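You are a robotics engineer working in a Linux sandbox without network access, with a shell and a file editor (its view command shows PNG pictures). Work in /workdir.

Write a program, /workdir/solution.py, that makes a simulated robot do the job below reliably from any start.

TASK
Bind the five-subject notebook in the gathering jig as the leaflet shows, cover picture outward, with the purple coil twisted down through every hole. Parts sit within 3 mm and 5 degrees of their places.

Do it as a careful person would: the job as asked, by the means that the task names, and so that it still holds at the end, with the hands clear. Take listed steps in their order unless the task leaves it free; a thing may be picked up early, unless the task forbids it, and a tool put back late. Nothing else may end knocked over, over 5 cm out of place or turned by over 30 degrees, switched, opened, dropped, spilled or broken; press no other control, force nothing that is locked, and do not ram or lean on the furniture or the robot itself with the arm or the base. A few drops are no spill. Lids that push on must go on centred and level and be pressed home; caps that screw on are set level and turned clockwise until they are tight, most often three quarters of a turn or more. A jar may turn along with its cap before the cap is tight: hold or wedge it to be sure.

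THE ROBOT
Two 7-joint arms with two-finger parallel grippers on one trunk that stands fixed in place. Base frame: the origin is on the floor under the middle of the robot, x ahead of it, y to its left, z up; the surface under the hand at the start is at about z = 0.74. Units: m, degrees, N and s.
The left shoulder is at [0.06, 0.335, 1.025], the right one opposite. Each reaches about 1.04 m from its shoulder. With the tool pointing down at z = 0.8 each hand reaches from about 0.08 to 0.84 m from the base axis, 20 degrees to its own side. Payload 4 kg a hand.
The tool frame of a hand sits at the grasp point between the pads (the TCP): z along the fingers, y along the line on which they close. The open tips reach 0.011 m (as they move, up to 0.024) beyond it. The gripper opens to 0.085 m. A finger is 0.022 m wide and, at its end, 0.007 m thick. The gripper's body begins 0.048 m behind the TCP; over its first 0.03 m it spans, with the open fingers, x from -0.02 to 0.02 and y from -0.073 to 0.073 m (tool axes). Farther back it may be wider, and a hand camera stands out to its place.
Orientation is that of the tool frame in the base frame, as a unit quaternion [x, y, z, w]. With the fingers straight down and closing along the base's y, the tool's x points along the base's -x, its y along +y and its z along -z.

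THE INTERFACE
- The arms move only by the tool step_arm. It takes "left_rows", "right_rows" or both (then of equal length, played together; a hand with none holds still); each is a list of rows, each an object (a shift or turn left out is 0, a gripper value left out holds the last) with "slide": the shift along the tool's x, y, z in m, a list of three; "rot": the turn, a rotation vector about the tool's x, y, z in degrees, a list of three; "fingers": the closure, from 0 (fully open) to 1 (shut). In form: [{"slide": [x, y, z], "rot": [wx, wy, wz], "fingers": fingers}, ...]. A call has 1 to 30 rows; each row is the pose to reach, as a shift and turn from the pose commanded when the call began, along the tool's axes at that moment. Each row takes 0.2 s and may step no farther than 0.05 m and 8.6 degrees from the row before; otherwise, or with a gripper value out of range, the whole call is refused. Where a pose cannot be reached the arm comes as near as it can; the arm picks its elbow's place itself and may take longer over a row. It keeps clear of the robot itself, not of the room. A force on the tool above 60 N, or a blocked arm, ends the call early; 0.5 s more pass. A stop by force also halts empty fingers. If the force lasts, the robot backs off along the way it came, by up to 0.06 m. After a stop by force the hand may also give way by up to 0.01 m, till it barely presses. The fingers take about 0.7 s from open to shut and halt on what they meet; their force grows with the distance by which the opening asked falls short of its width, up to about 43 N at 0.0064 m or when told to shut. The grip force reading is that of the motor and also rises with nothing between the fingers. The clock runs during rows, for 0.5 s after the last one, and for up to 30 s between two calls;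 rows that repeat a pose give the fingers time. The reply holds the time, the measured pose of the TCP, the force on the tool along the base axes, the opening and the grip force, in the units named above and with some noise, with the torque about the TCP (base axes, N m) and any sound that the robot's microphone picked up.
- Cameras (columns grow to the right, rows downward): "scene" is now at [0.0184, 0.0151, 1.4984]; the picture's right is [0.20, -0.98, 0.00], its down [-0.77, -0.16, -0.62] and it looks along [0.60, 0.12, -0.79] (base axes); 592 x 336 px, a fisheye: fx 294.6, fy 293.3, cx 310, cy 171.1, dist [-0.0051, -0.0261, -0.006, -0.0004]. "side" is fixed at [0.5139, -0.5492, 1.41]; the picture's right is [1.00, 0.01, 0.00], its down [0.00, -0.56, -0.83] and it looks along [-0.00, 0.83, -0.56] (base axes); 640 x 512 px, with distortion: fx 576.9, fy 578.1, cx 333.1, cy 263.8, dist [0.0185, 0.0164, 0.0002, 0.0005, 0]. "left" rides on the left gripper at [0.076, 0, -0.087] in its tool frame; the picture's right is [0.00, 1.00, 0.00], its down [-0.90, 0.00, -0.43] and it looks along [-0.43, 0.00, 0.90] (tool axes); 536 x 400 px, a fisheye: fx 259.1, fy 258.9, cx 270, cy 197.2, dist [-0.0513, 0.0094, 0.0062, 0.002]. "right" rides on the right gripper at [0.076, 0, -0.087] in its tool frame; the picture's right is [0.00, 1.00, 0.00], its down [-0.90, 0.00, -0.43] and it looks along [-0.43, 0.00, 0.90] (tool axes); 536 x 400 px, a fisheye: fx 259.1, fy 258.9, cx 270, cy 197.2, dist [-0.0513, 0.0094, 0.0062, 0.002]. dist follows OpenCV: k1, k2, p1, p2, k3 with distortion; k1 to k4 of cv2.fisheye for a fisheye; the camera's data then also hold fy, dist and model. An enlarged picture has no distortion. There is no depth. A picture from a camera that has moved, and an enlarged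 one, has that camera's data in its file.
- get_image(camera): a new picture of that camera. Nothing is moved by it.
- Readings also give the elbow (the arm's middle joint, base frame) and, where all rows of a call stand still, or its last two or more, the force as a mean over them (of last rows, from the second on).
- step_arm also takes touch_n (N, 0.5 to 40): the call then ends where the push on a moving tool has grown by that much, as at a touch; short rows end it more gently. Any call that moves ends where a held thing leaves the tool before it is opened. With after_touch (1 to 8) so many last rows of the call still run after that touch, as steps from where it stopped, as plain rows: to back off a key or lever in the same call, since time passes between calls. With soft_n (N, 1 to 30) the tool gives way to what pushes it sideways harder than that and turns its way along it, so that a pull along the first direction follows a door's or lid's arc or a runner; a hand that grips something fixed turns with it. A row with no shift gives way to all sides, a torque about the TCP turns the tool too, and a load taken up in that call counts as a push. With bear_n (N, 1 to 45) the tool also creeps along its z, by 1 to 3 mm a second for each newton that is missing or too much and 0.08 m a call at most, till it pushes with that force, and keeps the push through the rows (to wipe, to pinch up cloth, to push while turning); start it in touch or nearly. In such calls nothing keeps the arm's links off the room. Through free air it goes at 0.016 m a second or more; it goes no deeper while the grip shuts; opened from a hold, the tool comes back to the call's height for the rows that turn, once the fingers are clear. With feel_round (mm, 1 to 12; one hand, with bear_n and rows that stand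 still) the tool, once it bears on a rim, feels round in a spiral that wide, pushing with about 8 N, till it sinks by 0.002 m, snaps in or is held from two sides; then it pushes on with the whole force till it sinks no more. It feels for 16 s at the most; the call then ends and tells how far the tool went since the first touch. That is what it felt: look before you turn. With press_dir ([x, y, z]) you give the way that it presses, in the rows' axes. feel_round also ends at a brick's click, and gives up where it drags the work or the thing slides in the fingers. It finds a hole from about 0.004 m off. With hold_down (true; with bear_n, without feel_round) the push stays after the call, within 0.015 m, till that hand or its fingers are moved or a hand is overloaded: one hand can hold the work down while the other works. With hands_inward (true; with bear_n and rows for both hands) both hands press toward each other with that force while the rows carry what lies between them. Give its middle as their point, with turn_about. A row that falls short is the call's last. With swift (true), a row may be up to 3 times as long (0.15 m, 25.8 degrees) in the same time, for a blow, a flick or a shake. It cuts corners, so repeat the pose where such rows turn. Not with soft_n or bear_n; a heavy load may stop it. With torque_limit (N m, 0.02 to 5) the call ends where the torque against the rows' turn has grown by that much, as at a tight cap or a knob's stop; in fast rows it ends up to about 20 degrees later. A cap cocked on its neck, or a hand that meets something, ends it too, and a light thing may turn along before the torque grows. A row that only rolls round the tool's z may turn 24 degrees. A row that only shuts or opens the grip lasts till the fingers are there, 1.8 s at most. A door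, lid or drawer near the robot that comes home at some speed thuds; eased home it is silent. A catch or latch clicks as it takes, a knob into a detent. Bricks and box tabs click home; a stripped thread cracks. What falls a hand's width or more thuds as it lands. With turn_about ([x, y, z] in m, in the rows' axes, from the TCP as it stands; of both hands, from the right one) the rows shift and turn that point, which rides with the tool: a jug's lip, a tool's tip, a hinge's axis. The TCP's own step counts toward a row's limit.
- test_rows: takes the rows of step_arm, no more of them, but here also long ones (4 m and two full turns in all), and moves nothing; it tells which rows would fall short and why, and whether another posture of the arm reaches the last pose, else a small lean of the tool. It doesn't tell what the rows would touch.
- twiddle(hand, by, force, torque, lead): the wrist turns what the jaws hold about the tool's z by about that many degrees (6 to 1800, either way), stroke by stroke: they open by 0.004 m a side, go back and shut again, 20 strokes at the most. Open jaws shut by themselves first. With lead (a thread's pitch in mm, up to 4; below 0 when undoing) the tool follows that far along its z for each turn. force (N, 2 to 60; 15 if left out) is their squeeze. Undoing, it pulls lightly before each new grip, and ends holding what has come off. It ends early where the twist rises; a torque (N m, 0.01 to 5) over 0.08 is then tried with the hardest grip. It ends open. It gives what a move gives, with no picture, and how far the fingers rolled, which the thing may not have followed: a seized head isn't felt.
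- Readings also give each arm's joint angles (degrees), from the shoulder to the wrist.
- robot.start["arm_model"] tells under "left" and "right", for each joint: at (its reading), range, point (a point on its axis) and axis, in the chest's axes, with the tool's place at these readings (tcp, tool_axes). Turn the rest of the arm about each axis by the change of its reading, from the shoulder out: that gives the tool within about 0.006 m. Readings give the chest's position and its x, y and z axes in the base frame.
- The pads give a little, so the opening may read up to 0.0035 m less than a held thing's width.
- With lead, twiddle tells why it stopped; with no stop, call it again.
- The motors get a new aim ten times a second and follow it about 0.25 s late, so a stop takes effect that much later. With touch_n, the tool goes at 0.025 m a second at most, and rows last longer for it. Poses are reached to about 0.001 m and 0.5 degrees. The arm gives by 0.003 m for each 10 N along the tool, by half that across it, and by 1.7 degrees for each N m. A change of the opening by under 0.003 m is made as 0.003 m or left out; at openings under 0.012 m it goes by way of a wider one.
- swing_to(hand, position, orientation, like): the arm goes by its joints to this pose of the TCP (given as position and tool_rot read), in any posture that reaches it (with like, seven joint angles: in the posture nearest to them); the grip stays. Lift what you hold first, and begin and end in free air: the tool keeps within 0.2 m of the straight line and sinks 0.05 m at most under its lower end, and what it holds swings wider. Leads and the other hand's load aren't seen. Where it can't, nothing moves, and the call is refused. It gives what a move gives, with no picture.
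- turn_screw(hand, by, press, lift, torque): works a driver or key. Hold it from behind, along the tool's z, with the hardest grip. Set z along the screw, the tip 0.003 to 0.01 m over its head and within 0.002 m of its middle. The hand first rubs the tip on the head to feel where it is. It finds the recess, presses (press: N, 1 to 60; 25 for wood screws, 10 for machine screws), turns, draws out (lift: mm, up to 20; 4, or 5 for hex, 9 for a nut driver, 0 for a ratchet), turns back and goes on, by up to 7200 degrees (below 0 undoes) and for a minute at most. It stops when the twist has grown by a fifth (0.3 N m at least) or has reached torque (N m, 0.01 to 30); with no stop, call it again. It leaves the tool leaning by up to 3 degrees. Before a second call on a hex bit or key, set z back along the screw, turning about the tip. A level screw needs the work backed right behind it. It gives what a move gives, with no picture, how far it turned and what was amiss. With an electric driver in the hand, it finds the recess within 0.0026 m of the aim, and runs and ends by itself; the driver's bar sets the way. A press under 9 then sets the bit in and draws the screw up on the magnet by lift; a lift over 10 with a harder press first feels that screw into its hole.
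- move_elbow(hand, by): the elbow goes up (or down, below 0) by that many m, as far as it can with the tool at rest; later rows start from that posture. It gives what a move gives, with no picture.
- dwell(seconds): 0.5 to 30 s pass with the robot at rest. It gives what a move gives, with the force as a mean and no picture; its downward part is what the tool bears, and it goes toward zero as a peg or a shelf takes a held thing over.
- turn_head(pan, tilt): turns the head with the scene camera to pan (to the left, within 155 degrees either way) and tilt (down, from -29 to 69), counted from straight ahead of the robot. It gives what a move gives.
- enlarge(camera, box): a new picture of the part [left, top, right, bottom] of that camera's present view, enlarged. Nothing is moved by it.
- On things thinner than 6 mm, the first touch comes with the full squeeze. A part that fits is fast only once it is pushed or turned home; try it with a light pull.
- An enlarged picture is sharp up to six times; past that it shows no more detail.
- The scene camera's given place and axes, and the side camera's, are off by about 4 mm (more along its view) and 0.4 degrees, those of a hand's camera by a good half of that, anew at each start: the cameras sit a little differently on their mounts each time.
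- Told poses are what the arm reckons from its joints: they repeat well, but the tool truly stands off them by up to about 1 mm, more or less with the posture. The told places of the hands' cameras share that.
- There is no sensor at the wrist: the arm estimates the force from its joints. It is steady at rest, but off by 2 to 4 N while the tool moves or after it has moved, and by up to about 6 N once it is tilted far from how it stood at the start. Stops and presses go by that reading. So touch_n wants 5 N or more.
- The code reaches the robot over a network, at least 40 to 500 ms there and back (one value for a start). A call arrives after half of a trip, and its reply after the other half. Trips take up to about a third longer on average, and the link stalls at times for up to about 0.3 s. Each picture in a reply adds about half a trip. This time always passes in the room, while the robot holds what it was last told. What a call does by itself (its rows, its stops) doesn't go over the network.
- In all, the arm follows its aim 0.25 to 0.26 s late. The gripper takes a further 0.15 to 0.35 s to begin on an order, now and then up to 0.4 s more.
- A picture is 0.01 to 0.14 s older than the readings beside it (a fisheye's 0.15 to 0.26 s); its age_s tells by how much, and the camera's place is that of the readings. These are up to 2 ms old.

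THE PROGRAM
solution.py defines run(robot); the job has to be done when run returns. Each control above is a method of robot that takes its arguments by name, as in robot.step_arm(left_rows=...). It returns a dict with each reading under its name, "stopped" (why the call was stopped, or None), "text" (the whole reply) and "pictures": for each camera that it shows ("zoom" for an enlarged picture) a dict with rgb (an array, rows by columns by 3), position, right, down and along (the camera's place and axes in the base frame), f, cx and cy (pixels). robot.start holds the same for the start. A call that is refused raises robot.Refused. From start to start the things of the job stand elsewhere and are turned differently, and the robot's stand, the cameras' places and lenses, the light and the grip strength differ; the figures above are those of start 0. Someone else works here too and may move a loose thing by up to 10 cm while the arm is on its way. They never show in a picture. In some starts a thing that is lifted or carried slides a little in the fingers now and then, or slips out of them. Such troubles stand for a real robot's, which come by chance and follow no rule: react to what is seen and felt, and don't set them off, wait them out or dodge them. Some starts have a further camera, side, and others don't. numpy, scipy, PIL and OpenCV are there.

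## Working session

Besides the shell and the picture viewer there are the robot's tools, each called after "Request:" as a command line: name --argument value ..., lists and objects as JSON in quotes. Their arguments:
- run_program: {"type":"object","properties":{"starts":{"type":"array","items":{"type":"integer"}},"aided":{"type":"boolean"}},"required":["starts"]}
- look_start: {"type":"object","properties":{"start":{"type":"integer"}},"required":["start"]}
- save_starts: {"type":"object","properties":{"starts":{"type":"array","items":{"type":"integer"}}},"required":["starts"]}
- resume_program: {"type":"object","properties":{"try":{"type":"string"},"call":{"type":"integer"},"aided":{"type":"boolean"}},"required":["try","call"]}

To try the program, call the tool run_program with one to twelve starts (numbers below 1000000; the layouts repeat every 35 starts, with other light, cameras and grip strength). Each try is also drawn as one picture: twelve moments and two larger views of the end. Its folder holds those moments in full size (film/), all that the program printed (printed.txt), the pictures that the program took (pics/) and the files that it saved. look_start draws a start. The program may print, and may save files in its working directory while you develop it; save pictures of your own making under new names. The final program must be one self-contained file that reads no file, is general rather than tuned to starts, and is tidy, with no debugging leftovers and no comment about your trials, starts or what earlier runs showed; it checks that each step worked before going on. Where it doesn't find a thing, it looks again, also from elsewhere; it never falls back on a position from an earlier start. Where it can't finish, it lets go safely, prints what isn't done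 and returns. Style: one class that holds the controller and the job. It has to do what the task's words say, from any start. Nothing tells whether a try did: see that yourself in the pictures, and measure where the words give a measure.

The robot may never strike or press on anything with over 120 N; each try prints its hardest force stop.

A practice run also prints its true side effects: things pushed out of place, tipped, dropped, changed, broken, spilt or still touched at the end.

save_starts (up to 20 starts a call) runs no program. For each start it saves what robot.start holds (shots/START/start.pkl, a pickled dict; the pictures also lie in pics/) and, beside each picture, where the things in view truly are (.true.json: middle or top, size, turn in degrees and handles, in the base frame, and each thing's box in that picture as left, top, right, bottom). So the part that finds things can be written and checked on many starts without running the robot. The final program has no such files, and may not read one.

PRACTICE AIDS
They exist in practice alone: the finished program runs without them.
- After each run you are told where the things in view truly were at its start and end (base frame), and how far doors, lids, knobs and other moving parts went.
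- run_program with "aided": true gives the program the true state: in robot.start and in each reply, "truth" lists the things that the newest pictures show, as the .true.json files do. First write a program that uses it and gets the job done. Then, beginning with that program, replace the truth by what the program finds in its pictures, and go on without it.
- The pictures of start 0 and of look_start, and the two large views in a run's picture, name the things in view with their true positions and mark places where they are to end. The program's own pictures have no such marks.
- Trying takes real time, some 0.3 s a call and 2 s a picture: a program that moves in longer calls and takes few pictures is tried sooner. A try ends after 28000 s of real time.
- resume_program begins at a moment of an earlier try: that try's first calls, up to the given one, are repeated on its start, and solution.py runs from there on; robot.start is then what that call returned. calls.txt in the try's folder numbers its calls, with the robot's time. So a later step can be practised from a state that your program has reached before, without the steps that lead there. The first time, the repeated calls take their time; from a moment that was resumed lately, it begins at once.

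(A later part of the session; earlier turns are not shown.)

Request:
run_program --starts '[39,40,43,46,54,47]' --aided true

```text
start 39: the program ran to its end; ended at 566 s after 281 calls; force stops 0; side effects: nb coil is still touched; picture: runs/031_start39/film.png
truly, at the start (base frame, m): back board middle [0.632, -0.105, 0.829], turned -93.0 degrees; punched section middle [0.716, 0.315, 0.829], turned -107.0 degrees; punched section middle [0.756, -0.111, 0.829], turned -93.0 degrees; punched section middle [0.598, 0.352, 0.829], turned -107.0 degrees; punched section middle [0.57, -0.102, 0.829], turned -93.0 degrees; punched section middle [0.694, -0.108, 0.829], turned -93.0 degrees; front cover middle [0.657, 0.334, 0.829], turned -108.0 degrees; short binding coil middle [0.525, 0.375, 0.837], turned -108.0 degrees; collating rack middle [0.618, 0.346, 0.78], turned -107.0 degrees; sample board middle [0.513, -0.228, 0.755], turned -90.0 degrees; sample board middle [0.513, -0.31, 0.755], turned -90.0 degrees; drying rack middle [0.591, -0.31, 0.747], turned -90.0 degrees; sample board middle [0.513, -0.392, 0.755], turned -91.0 degrees; collating rack middle [0.653, -0.106, 0.77], turned -93.0 degrees; sample board middle [0.669, -0.228, 0.755], turned -91.0 degrees; sample board middle [0.669, -0.31, 0.755], turned -89.0 degrees
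truly, at the end (base frame, m): back board middle [0.62, 0.142, 0.844], turned -90.0 degrees; punched section middle [0.618, 0.141, 0.844], turned -90.0 degrees; punched section middle [0.616, 0.14, 0.844], turned -90.0 degrees; punched section middle [0.613, 0.139, 0.844], turned -90.0 degrees; punched section middle [0.611, 0.139, 0.845], turned -90.0 degrees; punched section middle [0.608, 0.139, 0.845], turned -90.0 degrees; front cover middle [0.606, 0.14, 0.845], turned -90.0 degrees; short binding coil middle [0.638, 0.196, 0.978], turned -95.0 degrees; collating rack middle [0.618, 0.346, 0.78], turned -108.0 degrees; leaflet middle [0.904, 0.218, 0.873], turned -93.0 degrees; collating rack middle [0.653, -0.106, 0.77], turned -93.0 degrees
T b(-1.2 3.1 0.5|0 80) p(-3.2 2.1 0.2|0 80) p(-5.2 1.1 -0.2|0 80) p(-8.1 0.1 -0.7|0 80) p(-10.3 0.1 -0.1|0 80) p(-13.2 0.1 -0.6|0 80) f(-15.2 1.1 -0.9|0 80) s(-6.8 57.1 135.6|-5 79)

start 40: the program crashed; ended at 5 s after 1 calls; force stops 0; side effects: none; picture: runs/031_start40/film.png
truly, at the start (base frame, m): back board middle [0.567, 0.05, 0.829], turned -74.0 degrees; punched section middle [0.714, 0.475, 0.829], turned -82.0 degrees; punched section middle [0.686, 0.084, 0.829], turned -74.0 degrees; punched section middle [0.591, 0.456, 0.829], turned -82.0 degrees; punched section middle [0.507, 0.033, 0.829], turned -74.0 degrees; punched section middle [0.626, 0.067, 0.829], turned -74.0 degrees; front cover middle [0.653, 0.466, 0.829], turned -82.0 degrees; short binding coil middle [0.516, 0.445, 0.837], turned -82.0 degrees; sample board middle [0.513, -0.128, 0.755], turned -90.0 degrees; sample board middle [0.513, -0.21, 0.755], turned -90.0 degrees; collating rack middle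 [0.587, 0.056, 0.77], turned -74.0 degrees; drying rack middle [0.591, -0.21, 0.747], turned -90.0 degrees; sample board middle [0.513, -0.292, 0.755], turned -91.0 degrees; sample board middle [0.669, -0.128, 0.755], turned -91.0 degrees
truly, at the end (base frame, m): back board middle [0.567, 0.05, 0.829], turned -74.0 degrees; punched section middle [0.714, 0.475, 0.829], turned -82.0 degrees; punched section middle [0.686, 0.084, 0.829], turned -74.0 degrees; punched section middle [0.591, 0.456, 0.829], turned -82.0 degrees; punched section middle [0.507, 0.033, 0.829], turned -74.0 degrees; punched section middle [0.626, 0.067, 0.829], turned -74.0 degrees; front cover middle [0.653, 0.466, 0.829], turned -82.0 degrees; short binding coil middle [0.516, 0.445, 0.837], turned -82.0 degrees; sample board middle [0.513, -0.128, 0.755], turned -90.0 degrees; sample board middle [0.513, -0.21, 0.755], turned -90.0 degrees; collating rack middle [0.587, 0.056, 0.77], turned -74.0 degrees; drying rack middle [0.591, -0.21, 0.747], turned -90.0 degrees; sample board middle [0.513, -0.292, 0.755], turned -91.0 degrees; sample board middle [0.669, -0.128, 0.755], turned -91.0 degrees
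SETBACK the left arm was stopped on its way
Traceback (most recent call last):
  File "solution.py", line 1457, in run
    finally: save_state(b); say([l for l in open('log.txt') if l.startswith('   T')][-1].strip())
                                ~~~~~~~~~~~~~~~~~~~~~~~~~~~~~~~~~~~~~~~~~~~~~~~~~~~~^^^^
IndexError: list index out of range

start 43: the program ran to its end; ended at 306 s after 133 calls; force stops 0; side effects: none; picture: runs/031_start43/film.png
truly, at the start (base frame, m): back board middle [0.552, -0.036, 0.829], turned -87.0 degrees; punched section middle [0.747, 0.337, 0.829], turned -81.0 degrees; punched section middle [0.676, -0.029, 0.829], turned -87.0 degrees; punched section middle [0.624, 0.318, 0.829], turned -81.0 degrees; punched section middle [0.49, -0.04, 0.829], turned -87.0 degrees; punched section middle [0.614, -0.032, 0.829], turned -87.0 degrees; front cover middle [0.686, 0.327, 0.829], turned -81.0 degrees; short binding coil middle [0.549, 0.307, 0.837], turned -82.0 degrees; sample board middle [0.513, -0.228, 0.755], turned -90.0 degrees; sample board middle [0.513, -0.31, 0.755], turned -90.0 degrees; collating rack middle [0.573, -0.035, 0.77], turned -87.0 degrees; drying rack middle [0.591, -0.31, 0.747], turned -90.0 degrees; sample board middle [0.513, -0.392, 0.755], turned -91.0 degrees; sample board middle [0.669, -0.228, 0.755], turned -91.0 degrees; sample board middle [0.669, -0.31, 0.755], turned -89.0 degrees
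truly, at the end (base frame, m): back board middle [0.619, 0.142, 0.843], turned -90.0 degrees; punched section middle [0.617, 0.142, 0.844], turned -90.0 degrees; punched section middle [0.614, 0.141, 0.844], turned -90.0 degrees; punched section middle [0.612, 0.141, 0.844], turned -90.0 degrees; punched section middle [0.54, 0.024, 0.798], turned -84.0 degrees; punched section middle [0.615, -0.032, 0.829], turned -87.0 degrees; front cover middle [0.686, 0.327, 0.829], turned -81.0 degrees; short binding coil middle [0.549, 0.307, 0.837], turned -82.0 degrees; sample board middle [0.513, -0.31, 0.755], turned -90.0 degrees; sample board middle [0.513, -0.392, 0.755], turned -91.0 degrees; sample board middle [0.513, -0.228, 0.755], turned -90.0 degrees; back cover middle [0.483, -0.52, 0.774], turned 180.0 degrees; cover rest middle [0.483, -0.52, 0.747], turned -90.0 degrees
LOST yellow
SETBACK the right rack was not found
T b(-2.1 3.1 -0.7|0 78) p(-4.2 3.1 -0.0|0 78) p(-7.2 2.1 -0.5|0 78) p(-9.1 2.1 -0.9|0 78) p(-72.0 -114.9 -58.7|6 38) p(-3.6 -170.9 -15.1|3 78)

start 46: the program ran to its end; ended at 246 s after 133 calls; force stops 0; side effects: none; picture: runs/031_start46/film.png
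truly, at the start (base frame, m): back board middle [0.62, -0.02, 0.829], turned -63.0 degrees; punched section middle [0.753, 0.354, 0.829], turned -111.0 degrees; punched section middle [0.73, 0.037, 0.829], turned -63.0 degrees; punched section middle [0.638, 0.398, 0.829], turned -111.0 degrees; punched section middle [0.564, -0.048, 0.829], turned -63.0 degrees; punched section middle [0.675, 0.008, 0.829], turned -63.0 degrees; front cover middle [0.696, 0.376, 0.829], turned -111.0 degrees; short binding coil middle [0.567, 0.425, 0.837], turned -111.0 degrees; sample board middle [0.563, -0.178, 0.755], turned -90.0 degrees; sample board middle [0.563, -0.26, 0.755], turned -90.0 degrees; sample board middle [0.563, -0.342, 0.755], turned -91.0 degrees; drying rack middle [0.641, -0.26, 0.747], turned -90.0 degrees; collating rack middle [0.638, -0.01, 0.77], turned -63.0 degrees; sample board middle [0.719, -0.178, 0.755], turned -91.0 degrees; sample board middle [0.719, -0.26, 0.755], turned -89.0 degrees
truly, at the end (base frame, m): back board middle [0.668, 0.191, 0.843], turned -90.0 degrees; punched section middle [0.666, 0.191, 0.844], turned -90.0 degrees; punched section middle [0.664, 0.19, 0.844], turned -90.0 degrees; punched section middle [0.661, 0.192, 0.844], turned -90.0 degrees; punched section middle [0.564, -0.048, 0.829], turned -63.0 degrees; punched section middle [0.675, 0.008, 0.829], turned -63.0 degrees; front cover middle [0.696, 0.376, 0.829], turned -111.0 degrees; short binding coil middle [0.567, 0.425, 0.837], turned -111.0 degrees; collating rack middle [0.657, 0.391, 0.78], turned -111.0 degrees; leaflet middle [0.941, 0.172, 0.873], turned -91.0 degrees; collating rack middle [0.638, -0.01, 0.77], turned -63.0 degrees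; back cover middle [0.533, -0.47, 0.774], turned 180.0 degrees; sample board middle [0.563, -0.342, 0.755], turned -91.0 degrees; sample board middle [0.563, -0.26, 0.755], turned -90.0 degrees; cover rest middle [0.533, -0.47, 0.747], turned -90.0 degrees
LOST green
SETBACK the yellow sheet is not in its rack
T b(-3.0 2.1 -0.8|0 77) p(-5.2 2.1 -0.2|0 77) p(-7.2 1.1 -0.5|0 77) p(-10.1 3.1 -1.1|0 77)

start 54: the program ran to its end; ended at 222 s after 106 calls; force stops 0; side effects: none; picture: runs/031_start54/film.png
truly, at the start (base frame, m): back board middle [0.627, -0.059, 0.829], turned -75.0 degrees; punched section middle [0.752, 0.382, 0.829], turned -85.0 degrees; punched section middle [0.747, -0.028, 0.829], turned -75.0 degrees; punched section middle [0.629, 0.372, 0.829], turned -85.0 degrees; punched section middle [0.567, -0.075, 0.829], turned -75.0 degrees; punched section middle [0.687, -0.044, 0.829], turned -75.0 degrees; front cover middle [0.691, 0.377, 0.829], turned -85.0 degrees; short binding coil middle [0.553, 0.366, 0.837], turned -85.0 degrees; sample board middle [0.513, -0.228, 0.755], turned -90.0 degrees; sample board middle [0.513, -0.31, 0.755], turned -90.0 degrees; drying rack middle [0.591, -0.31, 0.747], turned -90.0 degrees; sample board middle [0.669, -0.228, 0.755], turned -91.0 degrees; sample board middle [0.513, -0.392, 0.755], turned -91.0 degrees; sample board middle [0.669, -0.31, 0.755], turned -89.0 degrees; collating rack middle [0.647, -0.054, 0.77], turned -75.0 degrees; sample board middle [0.669, -0.392, 0.755], turned -91.0 degrees
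truly, at the end (base frame, m): back board middle [0.62, 0.142, 0.843], turned -90.0 degrees; punched section middle [0.746, 0.381, 0.829], turned -85.0 degrees; punched section middle [0.747, -0.028, 0.829], turned -75.0 degrees; punched section middle [0.623, 0.371, 0.829], turned -85.0 degrees; punched section middle [0.567, -0.075, 0.829], turned -75.0 degrees; punched section middle [0.687, -0.044, 0.829], turned -75.0 degrees; front cover middle [0.685, 0.376, 0.829], turned -85.0 degrees; short binding coil middle [0.547, 0.365, 0.837], turned -85.0 degrees; sample board middle [0.513, -0.31, 0.755], turned -90.0 degrees; sample board middle [0.513, -0.392, 0.755], turned -91.0 degrees; sample board middle [0.513, -0.228, 0.755], turned -90.0 degrees; back cover middle [0.483, -0.52, 0.774], turned 180.0 degrees; cover rest middle [0.483, -0.52, 0.747], turned -90.0 degrees
SETBACK the left rack is out of reach
T b(-1.1 3.1 -0.5|0 80)

start 47: the program ran to its end; ended at 240 s after 104 calls; force stops 0; side effects: none; picture: runs/031_start47/film.png
truly, at the start (base frame, m): back board middle [0.599, -0.074, 0.829], turned -106.0 degrees; punched section middle [0.76, 0.318, 0.829], turned -105.0 degrees; punched section middle [0.718, -0.108, 0.829], turned -106.0 degrees; punched section middle [0.641, 0.351, 0.829], turned -105.0 degrees; punched section middle [0.539, -0.057, 0.829], turned -106.0 degrees; punched section middle [0.659, -0.091, 0.829], turned -106.0 degrees; front cover middle [0.701, 0.335, 0.829], turned -105.0 degrees; short binding coil middle [0.568, 0.371, 0.837], turned -105.0 degrees; sample board middle [0.563, -0.228, 0.755], turned -90.0 degrees; collating rack middle [0.619, -0.08, 0.77], turned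 -106.0 degrees; sample board middle [0.563, -0.31, 0.755], turned -90.0 degrees; sample board middle [0.563, -0.392, 0.755], turned -91.0 degrees; drying rack middle [0.641, -0.31, 0.747], turned -90.0 degrees
truly, at the end (base frame, m): back board middle [0.67, 0.141, 0.843], turned -90.0 degrees; punched section middle [0.741, 0.323, 0.829], turned -106.0 degrees; punched section middle [0.718, -0.108, 0.829], turned -106.0 degrees; punched section middle [0.622, 0.357, 0.829], turned -106.0 degrees; punched section middle [0.539, -0.057, 0.829], turned -106.0 degrees; punched section middle [0.659, -0.091, 0.829], turned -106.0 degrees; front cover middle [0.681, 0.34, 0.829], turned -106.0 degrees; short binding coil middle [0.548, 0.376, 0.837], turned -105.0 degrees; sample board middle [0.563, -0.31, 0.755], turned -90.0 degrees; sample board middle [0.563, -0.392, 0.755], turned -91.0 degrees
SETBACK the left rack is out of reach
T b(-1.1 2.1 -0.5|0 80)
```

```bash
cd /workdir; ls; ls src runs | head -100; wc -l src/*; cat mk.sh
```

```text
mk.sh
pics
runs
shots
solution.py
src
start0
tools
v
runs:
002_start0
003_start0
004_start0
005_start6
006_start6
007_start6
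008_start6
009_start6
010_start6
011_start6
012_start6
013_start6
014_start6
015_start6
016_start6
017_start6
018_start6
019_start6
020_start6
021_start1
021_start2
021_start3
021_start4
022_start6
023_start0
023_start1
023_start10
023_start11
023_start2
023_start3
023_start4
023_start5
023_start6
023_start7
023_start8
023_start9
024_start12
024_start13
024_start14
024_start15
024_start16
024_start17
024_start18
024_start19
024_start35
024_start36
024_start37
024_start38
025_start7
026_start7
027_start7
028_start1
028_start12
028_start18
028_start7
029_start1
029_start12
029_start18
029_start19
029_start2
029_start7
030_start18
031_start39
031_start40
031_start43
031_start46
031_start47
031_start54

src:
10_head.py
20_vision.py
30_robot.py
40_survey.py
50_gather.py
55_coil.py
60_thread.py
dev.py
x1.py
x10.py
x11.py
x12.py
x2.py
x3.py
x4.py
x5.py
x6.py
x7.py
x8.py
x9.py
y1.py
y2.py
y3.py
y4.py
  232 src/10_head.py
  206 src/20_vision.py
  330 src/30_robot.py
  131 src/40_survey.py
  239 src/50_gather.py
  107 src/55_coil.py
  133 src/60_thread.py
   69 src/dev.py
   18 src/x1.py
   18 src/x10.py
   38 src/x11.py
   13 src/x12.py
   26 src/x2.py
   28 src/x3.py
   12 src/x4.py
   26 src/x5.py
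   10 src/x6.py
   24 src/x7.py
   12 src/x8.py
   22 src/x9.py
    9 src/y1.py
   15 src/y2.py
   10 src/y3.py
   23 src/y4.py
 1751 total
#!/bin/bash
cd /workdir/src; cat 10_head.py 20_vision.py 30_robot.py "$@" > ../solution.py; date
```

```bash
cd /workdir/src; cat 10_head.py 20_vision.py
```

```text
"""Gathers the five-subject notebook in its jig and twists the coil down through the holes.

Poses are 4 x 4 matrices in the base frame; lengths are in metres, angles in degrees. The frames
of the jig, the racks and the sheets have x toward their back, y to their left and z up.
"""
import itertools

import cv2
import numpy as np
from scipy.optimize import linear_sum_assignment
from scipy.spatial import ConvexHull
from scipy.spatial.transform import Rotation

HANDS = ("left", "right")
inv = np.linalg.inv


# ---------------------------------------------------------------- geometry

def shift(x=0.0, y=0.0, z=0.0):
    matrix = np.eye(4)
    matrix[:3, 3] = x, y, z
    return matrix


def twist(vector):
    """The pose given by a shift and a rotation vector (radians)."""
    matrix = shift(*vector[:3])
    matrix[:3, :3] = cv2.Rodrigues(np.array(vector[3:], float))[0]
    return matrix


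def untwist(matrix):
    return np.r_[matrix[:3, 3], Rotation.from_matrix(matrix[:3, :3]).as_rotvec()]


def turn(x=0.0, y=0.0, z=0.0):
    return twist(np.radians([0, 0, 0, x, y, z]))


def frame(origin, x_axis, z_axis):
    """The pose at origin with that z axis and its x axis as near as may be to x_axis."""
    z = np.array(z_axis, float) / np.linalg.norm(z_axis)
    y = np.cross(z, x_axis)
    y /= np.linalg.norm(y)
    matrix = shift(*origin)
    matrix[:3, :3] = np.stack([np.cross(y, z), y, z], 1)
    return matrix


def moved(matrix, points):
    return np.asarray(points) @ matrix[:3, :3].T + matrix[:3, 3]


def apart(a, b):
    """The distance and the angle between two poses."""
    gap = untwist(inv(a) @ b)
    return np.linalg.norm(gap[:3]), np.degrees(np.linalg.norm(gap[3:]))


def between(start, goals, step, angle):
    """Poses from start through all goals, at most that step and that angle apart."""
    poses = []
    for goal in goals:
        distance, turned = apart(start, goal)
        count = int(max(distance / step, turned / angle)) + 1
        gap = untwist(inv(start) @ goal)
        poses += [start @ twist(gap * (i + 1) / count) for i in range(count)]
        start = goal
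    return poses


def prism(profile, y0, y1, place=np.eye(4)):
    """The corners of a convex (x, z) profile drawn out along y."""
    return moved(place, [(x, y, z) for y in (y0, y1) for x, z in profile])


def box(x0, x1, y0, y1, z0, z1, place=np.eye(4)):
    return prism([(x0, z0), (x1, z0), (x1, z1), (x0, z1)], y0, y1, place)


def planes_of(corners):
    return np.unique(np.round(ConvexHull(corners).equations, 7), axis=0)


def circle(radius, count, place):
    angles = np.linspace(0, 2 * np.pi, count + 1)
    return moved(place, np.stack([np.cos(angles), np.sin(angles), 0 * angles], 1) * radius)


def shape(prisms, markings=(), spacing=0.003):
    """Points along the edges of some prisms and along marked lines, with their tangents, the
    normals of the two faces that meet at each, and the prisms as solids."""
    points, tangents, faces, solids = [], [], [], []

    def sample(a, b, normals):
        length = np.linalg.norm(b - a)
        count = max(1, int(length / spacing))
        points.extend(a + (b - a) * (i + 0.5) / count for i in range(count))
        tangents.extend([(b - a) / length] * count)
        faces.extend([normals] * count)

    for corners in prisms:
        planes = planes_of(corners)
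        solids.append(planes)
        n = len(corners) // 2
        for i in range(n):
            j = (i + 1) % n
            for a, b in corners[[(i, j), (n + i, n + j), (i, n + i)], :]:
                nearest = np.argsort(np.abs(planes @ np.r_[(a + b) / 2, 1]))
                sample(a, b, planes[nearest[:2], :3])
    for line in markings:
        for a, b in zip(line, line[1:]):
            sample(a, b, np.zeros((2, 3)))
    return {"points": np.array(points), "tangents": np.array(tangents), "faces": np.array(faces),
            "solids": solids, "wire": False}


def joined(*parts):
    """One shape made of several, each given with its pose."""
    return {"points": np.concatenate([moved(pose, part["points"]) for part, pose in parts]),
            "tangents": np.concatenate([part["tangents"] @ pose[:3, :3].T for part, pose in parts]),
            "faces": np.concatenate([part["faces"] @ pose[:3, :3].T for part, pose in parts]),
            "solids": [planes @ inv(pose) for part, pose in parts for planes in part["solids"]],
            "wire": False}


def blocked(points, eye, solids):
    """Which points have one of the solids between them and the eye."""
    hidden = np.zeros(len(points), bool)
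    for planes in solids:
        depth = points @ planes[:, :3].T + planes[:, 3] + 0.0003
        slope = (eye - points) @ planes[:, :3].T
        reach = -depth / np.where(slope == 0, 1e-12, slope)
        enters = np.where(slope < 0, reach, 0).max(1).clip(0)
        leaves = np.where(slope >= 0, reach, 1).min(1).clip(None, 1)
        hidden |= enters < leaves
    return hidden


# ---------------------------------------------------------------- the things of the job

TABLE = 0.74
LEAN = 10.0                        # the pocket of the jig and the slots of the racks lean back
WIDTH, HEIGHT = 0.105, 0.148       # of every sheet
HOLE_Y, TOP_HOLE, HOLES = 0.0447, 0.1410, 15
PITCH, COIL_RADIUS, TURNS = 0.00967, 0.01395, 17.5
COIL_LENGTH = PITCH * TURNS
THICKNESS = {"back board": 0.0018, "green": 0.0024, "blue": 0.0024, "pink": 0.0024,
             "yellow": 0.0024, "white": 0.0024, "cover": 0.0018}
ORDER = tuple(THICKNESS)           # as the leaflet shows them, from the back to the front
STACK = sum(THICKNESS.values())
COLOURS = {"back board": (-0.12, 0.12, 0.13), "green": (-0.17, 0.01, -0.51),     # as tones, less
           "blue": (0.16, -0.5, 0.14), "pink": (0.02, 0.2, 0.65),                # their mean
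           "yellow": (0.06, 0.77, -0.45), "white": (0.36, -0.05, 0.2),
           "cover": (-0.32, -0.55, -0.16)}

TILTED = turn(y=LEAN)
POCKET = TILTED @ shift(-0.005, -0.0031, 0.030)      # middle of the back wall's foot, for a sheet
POCKET_DEPTH, FRONT_WALL, PAD = 0.0173, 0.0593, -0.013
SPINE = shift(-STACK / 2, HOLE_Y + 0.0126, 0)        # the axis of the bound coil, in the pocket
COVER_PLACE = inv(SPINE) @ shift(THICKNESS["cover"] - STACK)         # as seen from that axis
FINISH = -16 * 360                 # the phase of the coil's tip once it is through every hole
COIL_GRIP = 0.027
SLOTS = {"left": (-0.021, 0.041, 0.103), "right": (-0.083, -0.021, 0.041, 0.103)}
PEG = shift(-0.097, 0, 0.0128)                       # the coil's foot, in the left rack


def slot_place(slot):
    """Where a sheet stands in a rack."""
    return shift(slot, 0, 0.089) @ TILTED @ shift(0.001, 0, -HEIGHT / 2)


def jig_shape():
    fence = [(-0.06, 0.03), (-0.0556, 0.03), (-0.0556, 0.0995), (-0.0584, 0.1044), (-0.06, 0.1044)]
    front = [(-0.0284, 0.03), (-0.0223, 0.03), (-0.0223, 0.0809), (-0.0263, 0.0893),
             (-0.0284, 0.0893)]
    prisms = [box(-0.0547, 0.0547, -0.087, 0.087, 0, 0.006),
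              box(-0.005, 0.0007, -0.06, 0.0277, 0.03, 0.1339, TILTED),
              prism(front, -0.06, 0.0277, TILTED),
              box(-0.0284, 0.0007, -0.06, 0.0338, 0.0242, 0.03, TILTED),
              prism(fence, 0.005, 0.0224, TILTED @ turn(z=90)),
              box(-0.0317, 0.0057, 0.0342, 0.0738, 0.014, 0.017, TILTED)]
    label = np.array([(-0.0508, -0.0473), (-0.0347, -0.0473), (-0.0347, 0.0426),
                      (-0.0508, 0.0426), (-0.0508, -0.0473)])
    screws = [circle(0.0046, 8, shift(x, y, 0.0065))
              for x in (-0.045, 0.045) for y in (-0.0777, 0.0777)]
    return shape(prisms, [np.c_[label, [0.0063] * 5]] + screws)


def sheet_shape(thickness):
    """A sheet, or a stack of them, whose origin is the middle of its lower back edge."""
    holes = [circle(0.0025, 6, shift(-thickness, HOLE_Y, TOP_HOLE - i * PITCH) @ turn(y=90))
             for i in range(HOLES)]
    return shape([box(-thickness, 0, -WIDTH / 2, WIDTH / 2, 0, HEIGHT)], holes)


def lip(slot):
    """The solid that hides the foot of a sheet in a rack."""
    return planes_of(box(-0.012, 0.004, -0.06, 0.06, -0.004, 0.014, slot_place(slot)))


def rack_shape(slots):
    """A rack with sheets in these slots."""
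    rack = joined((shape([box(-0.125, 0.125, -0.06, 0.06, 0, 0.012)]), np.eye(4)),
                  *[(sheet_shape(0.002), slot_place(slot)) for slot in slots])
    rack["solids"] += [lip(slot) for slot in slots]
    return rack


def helix(turns):
    """Points and tangents of the coil's wire; its lower tip lies on the x axis."""
    angle = 2 * np.pi * np.asarray(turns, float)
    cos, sin = COIL_RADIUS * np.cos(angle), COIL_RADIUS * np.sin(angle)
    tangents = np.stack([-sin, cos, 0 * angle + PITCH / (2 * np.pi)], 1)
    return (np.stack([cos, sin, PITCH * angle / (2 * np.pi)], 1),
            tangents / np.linalg.norm(tangents, axis=1, keepdims=True))


def coil_shape():
    points, tangents = helix(np.arange(0.05, TURNS, 0.05))
    return {"points": points, "tangents": tangents, "solids": [], "wire": True}


def track(phase):
    """The coil's pose on the spine once its tip has gone round to that angle; clockwise is down,
    and at -90 the tip is in the middle of the top hole."""
    return shift(z=TOP_HOLE + (phase + 90) / 360 * PITCH) @ turn(z=phase)


JIG, COIL = jig_shape(), coil_shape()
SHEETS = {name: sheet_shape(thickness) for name, thickness in THICKNESS.items()}


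# ---------------------------------------------------------------- pictures

WIRE_TONE = np.array([-0.5, 0, 1])           # the coil's wire is dark and purple


def pixels(shot, points):
    """Where points given in the camera's axes fall in its picture."""
    x, y, z = np.moveaxis(points, -1, 0)
    if shot.get("model") == "fisheye":
        radius = np.hypot(x, y) + 1e-9
        angle = np.arctan2(radius, z)
        scale = angle * np.polyval(np.r_[shot["dist"][::-1], 1], angle * angle) / radius
    else:
        scale = 1 / np.maximum(z, 1e-3)
    return np.stack([shot["f"] * x * scale + shot["cx"],
                     shot.get("fy", shot["f"]) * y * scale + shot["cy"]], -1)


def sampled(image, where):
    where = where.astype(np.float32)
    return cv2.remap(image, where[..., 0], where[..., 1], cv2.INTER_LINEAR,
                     borderMode=cv2.BORDER_REPLICATE)


def tones(rgb):
    """Brightness, red over blue, and red and blue over green, as logarithms."""
    red, green, blue = np.moveaxis(np.log(cv2.GaussianBlur(np.float32(rgb), (0, 0), 0.8) + 20), 2, 0)
    return np.dstack([(red + green + blue) / 3, red - blue, red + blue - 2 * green])


def profiles(shot, centres, normals, offsets):
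    """The tones across lines in a picture, averaged a little along them."""
    across = centres[:, None] + offsets[:, None] * normals[:, None]
    along = (normals[:, ::-1] * [1, -1])[:, None]
    return sum(sampled(shot["tones"], across + k * along) for k in (-2, -1, 0, 1, 2)) / 5


def find_marks(shot, centres, normals, reach, wire):
    """How far along each normal the clearest edge lies, and how clear it is (0 to 1). With wire,
    a width in pixels, it looks for a purple line instead."""
    side = max(3, round(2 * wire)) if wire else 1
    count = int(2 * reach) + side + 2
    offsets = np.arange(-count, count + 1) / 2
    tone = profiles(shot, centres, normals, offsets)
    if wire:
        purple = cv2.GaussianBlur(np.float32(tone @ WIRE_TONE), (0, 1), wire / 2)
        strength = purple[:, side:-side] - (purple[:, :-2 * side] + purple[:, 2 * side:]) / 2
    else:
        strength = np.linalg.norm((tone[:, 2:] - tone[:, :-2]) * [1.5, 1.5, 1.0], axis=2)
    offsets = offsets[side + 1:-side - 1]
    before, middle, after = strength[:, :-2], strength[:, 1:-1], strength[:, 2:]
    score = middle * np.exp(-(offsets / reach) ** 2) * ((middle > before) & (middle >= after))
    best = np.arange(len(centres)), score.argmax(1)
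    bend = np.minimum(before[best] - 2 * middle[best] + after[best], -1e-9)
    found = offsets[best[1]] + np.clip((before[best] - after[best]) / (4 * bend), -0.5, 0.5)
    return found, np.clip((middle[best] - 0.04) / 0.16, 0, 1) * (score[best] > 0)


def body(form, pose, give=(0, 0, 0, 0, 0, 0)):
    """A shape at a pose, which a fit may change by about give (mm and degrees, in its axes)."""
    return dict(form, pose=pose, give=np.r_[np.array(give[:3]) / 1000, np.radians(give[3:])])


def shaded(points, eye, balls):
    """Which points have one of the balls between them and the eye."""
    lengths = np.linalg.norm(points - eye, axis=1, keepdims=True)
    centres = balls[:, :3] - eye
    abreast = (points - eye) / lengths @ centres.T
    nearest = abreast.clip(0, lengths)
    return ((centres ** 2).sum(1) + nearest * (nearest - 2 * abreast) < balls[:, 3] ** 2).any(1)


def in_view(shot, eye, thing, others, outline=False):
    """The points of a body that a camera at eye sees: their numbers, their pixels, the normals
    of their lines in the picture and the pixels to a metre there."""
    local = inv(eye) @ thing["pose"]
    points = moved(local, thing["points"])
    centres = pixels(shot, points)
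    along = pixels(shot, moved(local, thing["points"] + 1e-4 * thing["tangents"])) - centres
    length = np.linalg.norm(along, axis=1) + 1e-12
    scale = shot["f"] / np.maximum(points[:, 2], 1e-3)
    size = np.array(shot["rgb"].shape[1::-1])
    seen = (length > 3e-5 * scale) & (centres > 5).all(1) & (centres < size - 6).all(1)
    if outline and not thing["wire"]:
        sight = thing["points"] - inv(local)[:3, 3]
        seen &= np.einsum("nfi,ni->nf", thing["faces"], sight).prod(1) < 0
    seen &= ~shaded(moved(thing["pose"], thing["points"]), eye[:3, 3], shot["arms"])
    for other in list(others) + shot["screens"]:
        into = inv(other["pose"])
        seen[seen] = ~blocked(moved(into @ thing["pose"], thing["points"][seen]),
                              moved(into, eye[:3, 3]), other["solids"])
    normals = along[:, ::-1] * [-1, 1] / length[:, None]
    return np.flatnonzero(seen), centres[seen], normals[seen], scale[seen]


def fit(shots, things, reaches, screens=(), mounts=None):
    """Moves the bodies, and the cameras by their give, till the bodies' edges lie on those in
    the pictures. reaches (mm) tells how far edges are looked for, round by round; screens only
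    hide things. With mounts, a give for each camera, their shared errors are fitted and returned.
    Each body gets its new pose and, as support, the share of its points that met an edge."""
    mounts = mounts or {}
    gives = [item["give"] for item in things + shots] + list(mounts.values())
    prior = 1 / np.maximum(np.concatenate(gives), 1e-8) ** 2
    change = np.zeros((len(gives), 6))
    starts = [thing["pose"] for thing in things]
    slots = [[len(things) + i] + [len(things) + len(shots) + k
                                  for k, name in enumerate(mounts) if name == shot["camera"]]
             for i, shot in enumerate(shots)]

    def eye(i):
        return shots[i]["eye"] @ twist(change[slots[i]].sum(0))

    for reach in reaches:
        marks, met = [], np.zeros((len(things), 2))
        for (i, shot), (j, thing) in itertools.product(enumerate(shots), enumerate(things)):
            seen, centres, normals, scale = in_view(shot, eye(i), thing, things + list(screens),
                                                    outline=reach > 1.2)
            if len(seen) < 4:
                continue
            per_mm = np.median(scale) / 1000
            found, clear = find_marks(shot, centres, normals, max(1.5, reach * per_mm),
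                                      1.4 * per_mm * thing["wire"])
            marks.append((i, j, thing["points"][seen], normals, centres + normals * found[:, None],
                          scale, clear / (1 + 1 / per_mm) ** 2))
            met[j] += np.sum((clear > 0.05) & (np.abs(found) < 0.6 + 0.3 * per_mm)), len(seen)
        for _ in range(3):
            normal, slope = np.diag(prior), prior * change.ravel()
            for i, j, points, normals, targets, scale, weight in marks:
                local = inv(eye(i)) @ things[j]["pose"]
                at = moved(local, points)
                error = ((pixels(shots[i], at) - targets) * normals).sum(1) / scale
                push = np.c_[normals, -(normals * at[:, :2]).sum(1) / at[:, 2]]
                own = push @ local[:3, :3]
                rates = np.zeros((len(points),) + change.shape)
                rates[:, j] = np.c_[own, np.cross(points, own)]
                rates[:, slots[i]] = -np.c_[push, np.cross(at, push)][:, None]
                rates = rates.reshape(len(points), -1)
                weight = weight / (1 + (error / (0.0003 * reach)) ** 2) / (0.0006 * reach) ** 2
                normal += rates.T @ (rates * weight[:, None])
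                slope += rates.T @ (error * weight)
            change -= np.linalg.solve(normal, slope).reshape(change.shape)
            for thing, start, step in zip(things, starts, change):
                thing["pose"] = start @ twist(step)
    for thing, (hits, count) in zip(things, met):
        thing["support"] = hits / max(count, 30)
    for i, shot in enumerate(shots):
        shot["eye"] = eye(i)
    return dict(zip(mounts, map(twist, change[len(things) + len(shots):])))


def best_fit(shots, things, screens=()):
    """Fits each of several guesses by itself and gives them, the best supported first."""
    for thing in things:
        fit([dict(shot) for shot in shots], [thing], (4, 3, 2, 1.2, 0.8), screens)
    return sorted(things, key=lambda thing: -thing["support"])


def search(shot, form, middle, span, yaws, avoid=None):
    """Tries a shape all over the table within span of the middle, at these yaws, and gives the
    pose at which its outline runs best along the picture's edges. It stays 0.1 m from avoid."""
    across, down = (cv2.Sobel(shot["tones"], cv2.CV_32F, *way, scale=1 / 8) for way in ((1, 0), (0, 1)))
    grain = np.dstack([(across ** 2 - down ** 2).sum(2), 2 * (across * down).sum(2)])
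    grain /= (across ** 2 + down ** 2).sum(2, keepdims=True) + 0.03 ** 2
    grain = cv2.GaussianBlur(grain, (0, 0), 1.0)
    steps = np.arange(-span, span + 0.001, 0.004)
    spots = np.array([(middle[0] + x, middle[1] + y, TABLE) for x in steps for y in steps])
    if avoid is not None:
        spots = spots[np.linalg.norm(spots - avoid, axis=1) > 0.1]
    into, best = inv(shot["eye"]), (-1, None)
    for yaw in yaws:
        thing = body(form, shift(middle[0], middle[1], TABLE) @ turn(z=yaw))
        seen, _, normals, _ = in_view(shot, shot["eye"], thing, [thing], outline=True)
        seen, (x, y) = seen[::3], normals[::3].T
        if len(seen) > 10:
            points = moved(into, spots)[:, None] + form["points"][seen] @ (into @ turn(z=yaw))[:3, :3].T
            scores = (sampled(grain, pixels(shot, points)) * np.c_[x * x - y * y, 2 * x * y]).sum(2).mean(1)
            if scores.max() > best[0]:
                best = scores.max(), shift(*spots[scores.argmax()]) @ turn(z=yaw)
    return best


def colour_of(shot, pose):
    """The tones of the upper part of a sheet's face, or None where an arm hides it."""
    face = moved(pose, [(0, y, z) for y in np.linspace(-0.04, 0.03, 8)
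                        for z in np.linspace(0.108, 0.138, 6)])
    face = face[~shaded(face, shot["eye"][:3, 3], shot["arms"])]
    if len(face) < 8:
        return None
    return np.median(sampled(shot["tones"], pixels(shot, moved(inv(shot["eye"]), face[None]))), (0, 1))


def wire_strength(shots, pose, turns, screens=()):
    """How clearly the pictures show the coil's wire at these turns; nan where none sees it."""
    points, tangents = helix(turns)
    wire = dict(COIL, pose=pose, points=points, tangents=tangents)
    total, count = np.zeros(len(points)), np.zeros(len(points))
    for shot in shots:
        seen, centres, normals, scale = in_view(shot, shot["eye"], wire, screens)
        if len(seen):
            width = max(1.5, 0.0014 * np.median(scale))
            purple = profiles(shot, centres, normals, np.array([-width, 0, width])) @ WIRE_TONE
            total[seen] += np.clip(purple[:, 1] - purple[:, ::2].mean(1), -0.1, 0.4)
            count[seen] += 1
    return total / np.where(count > 0, count, np.nan)
```

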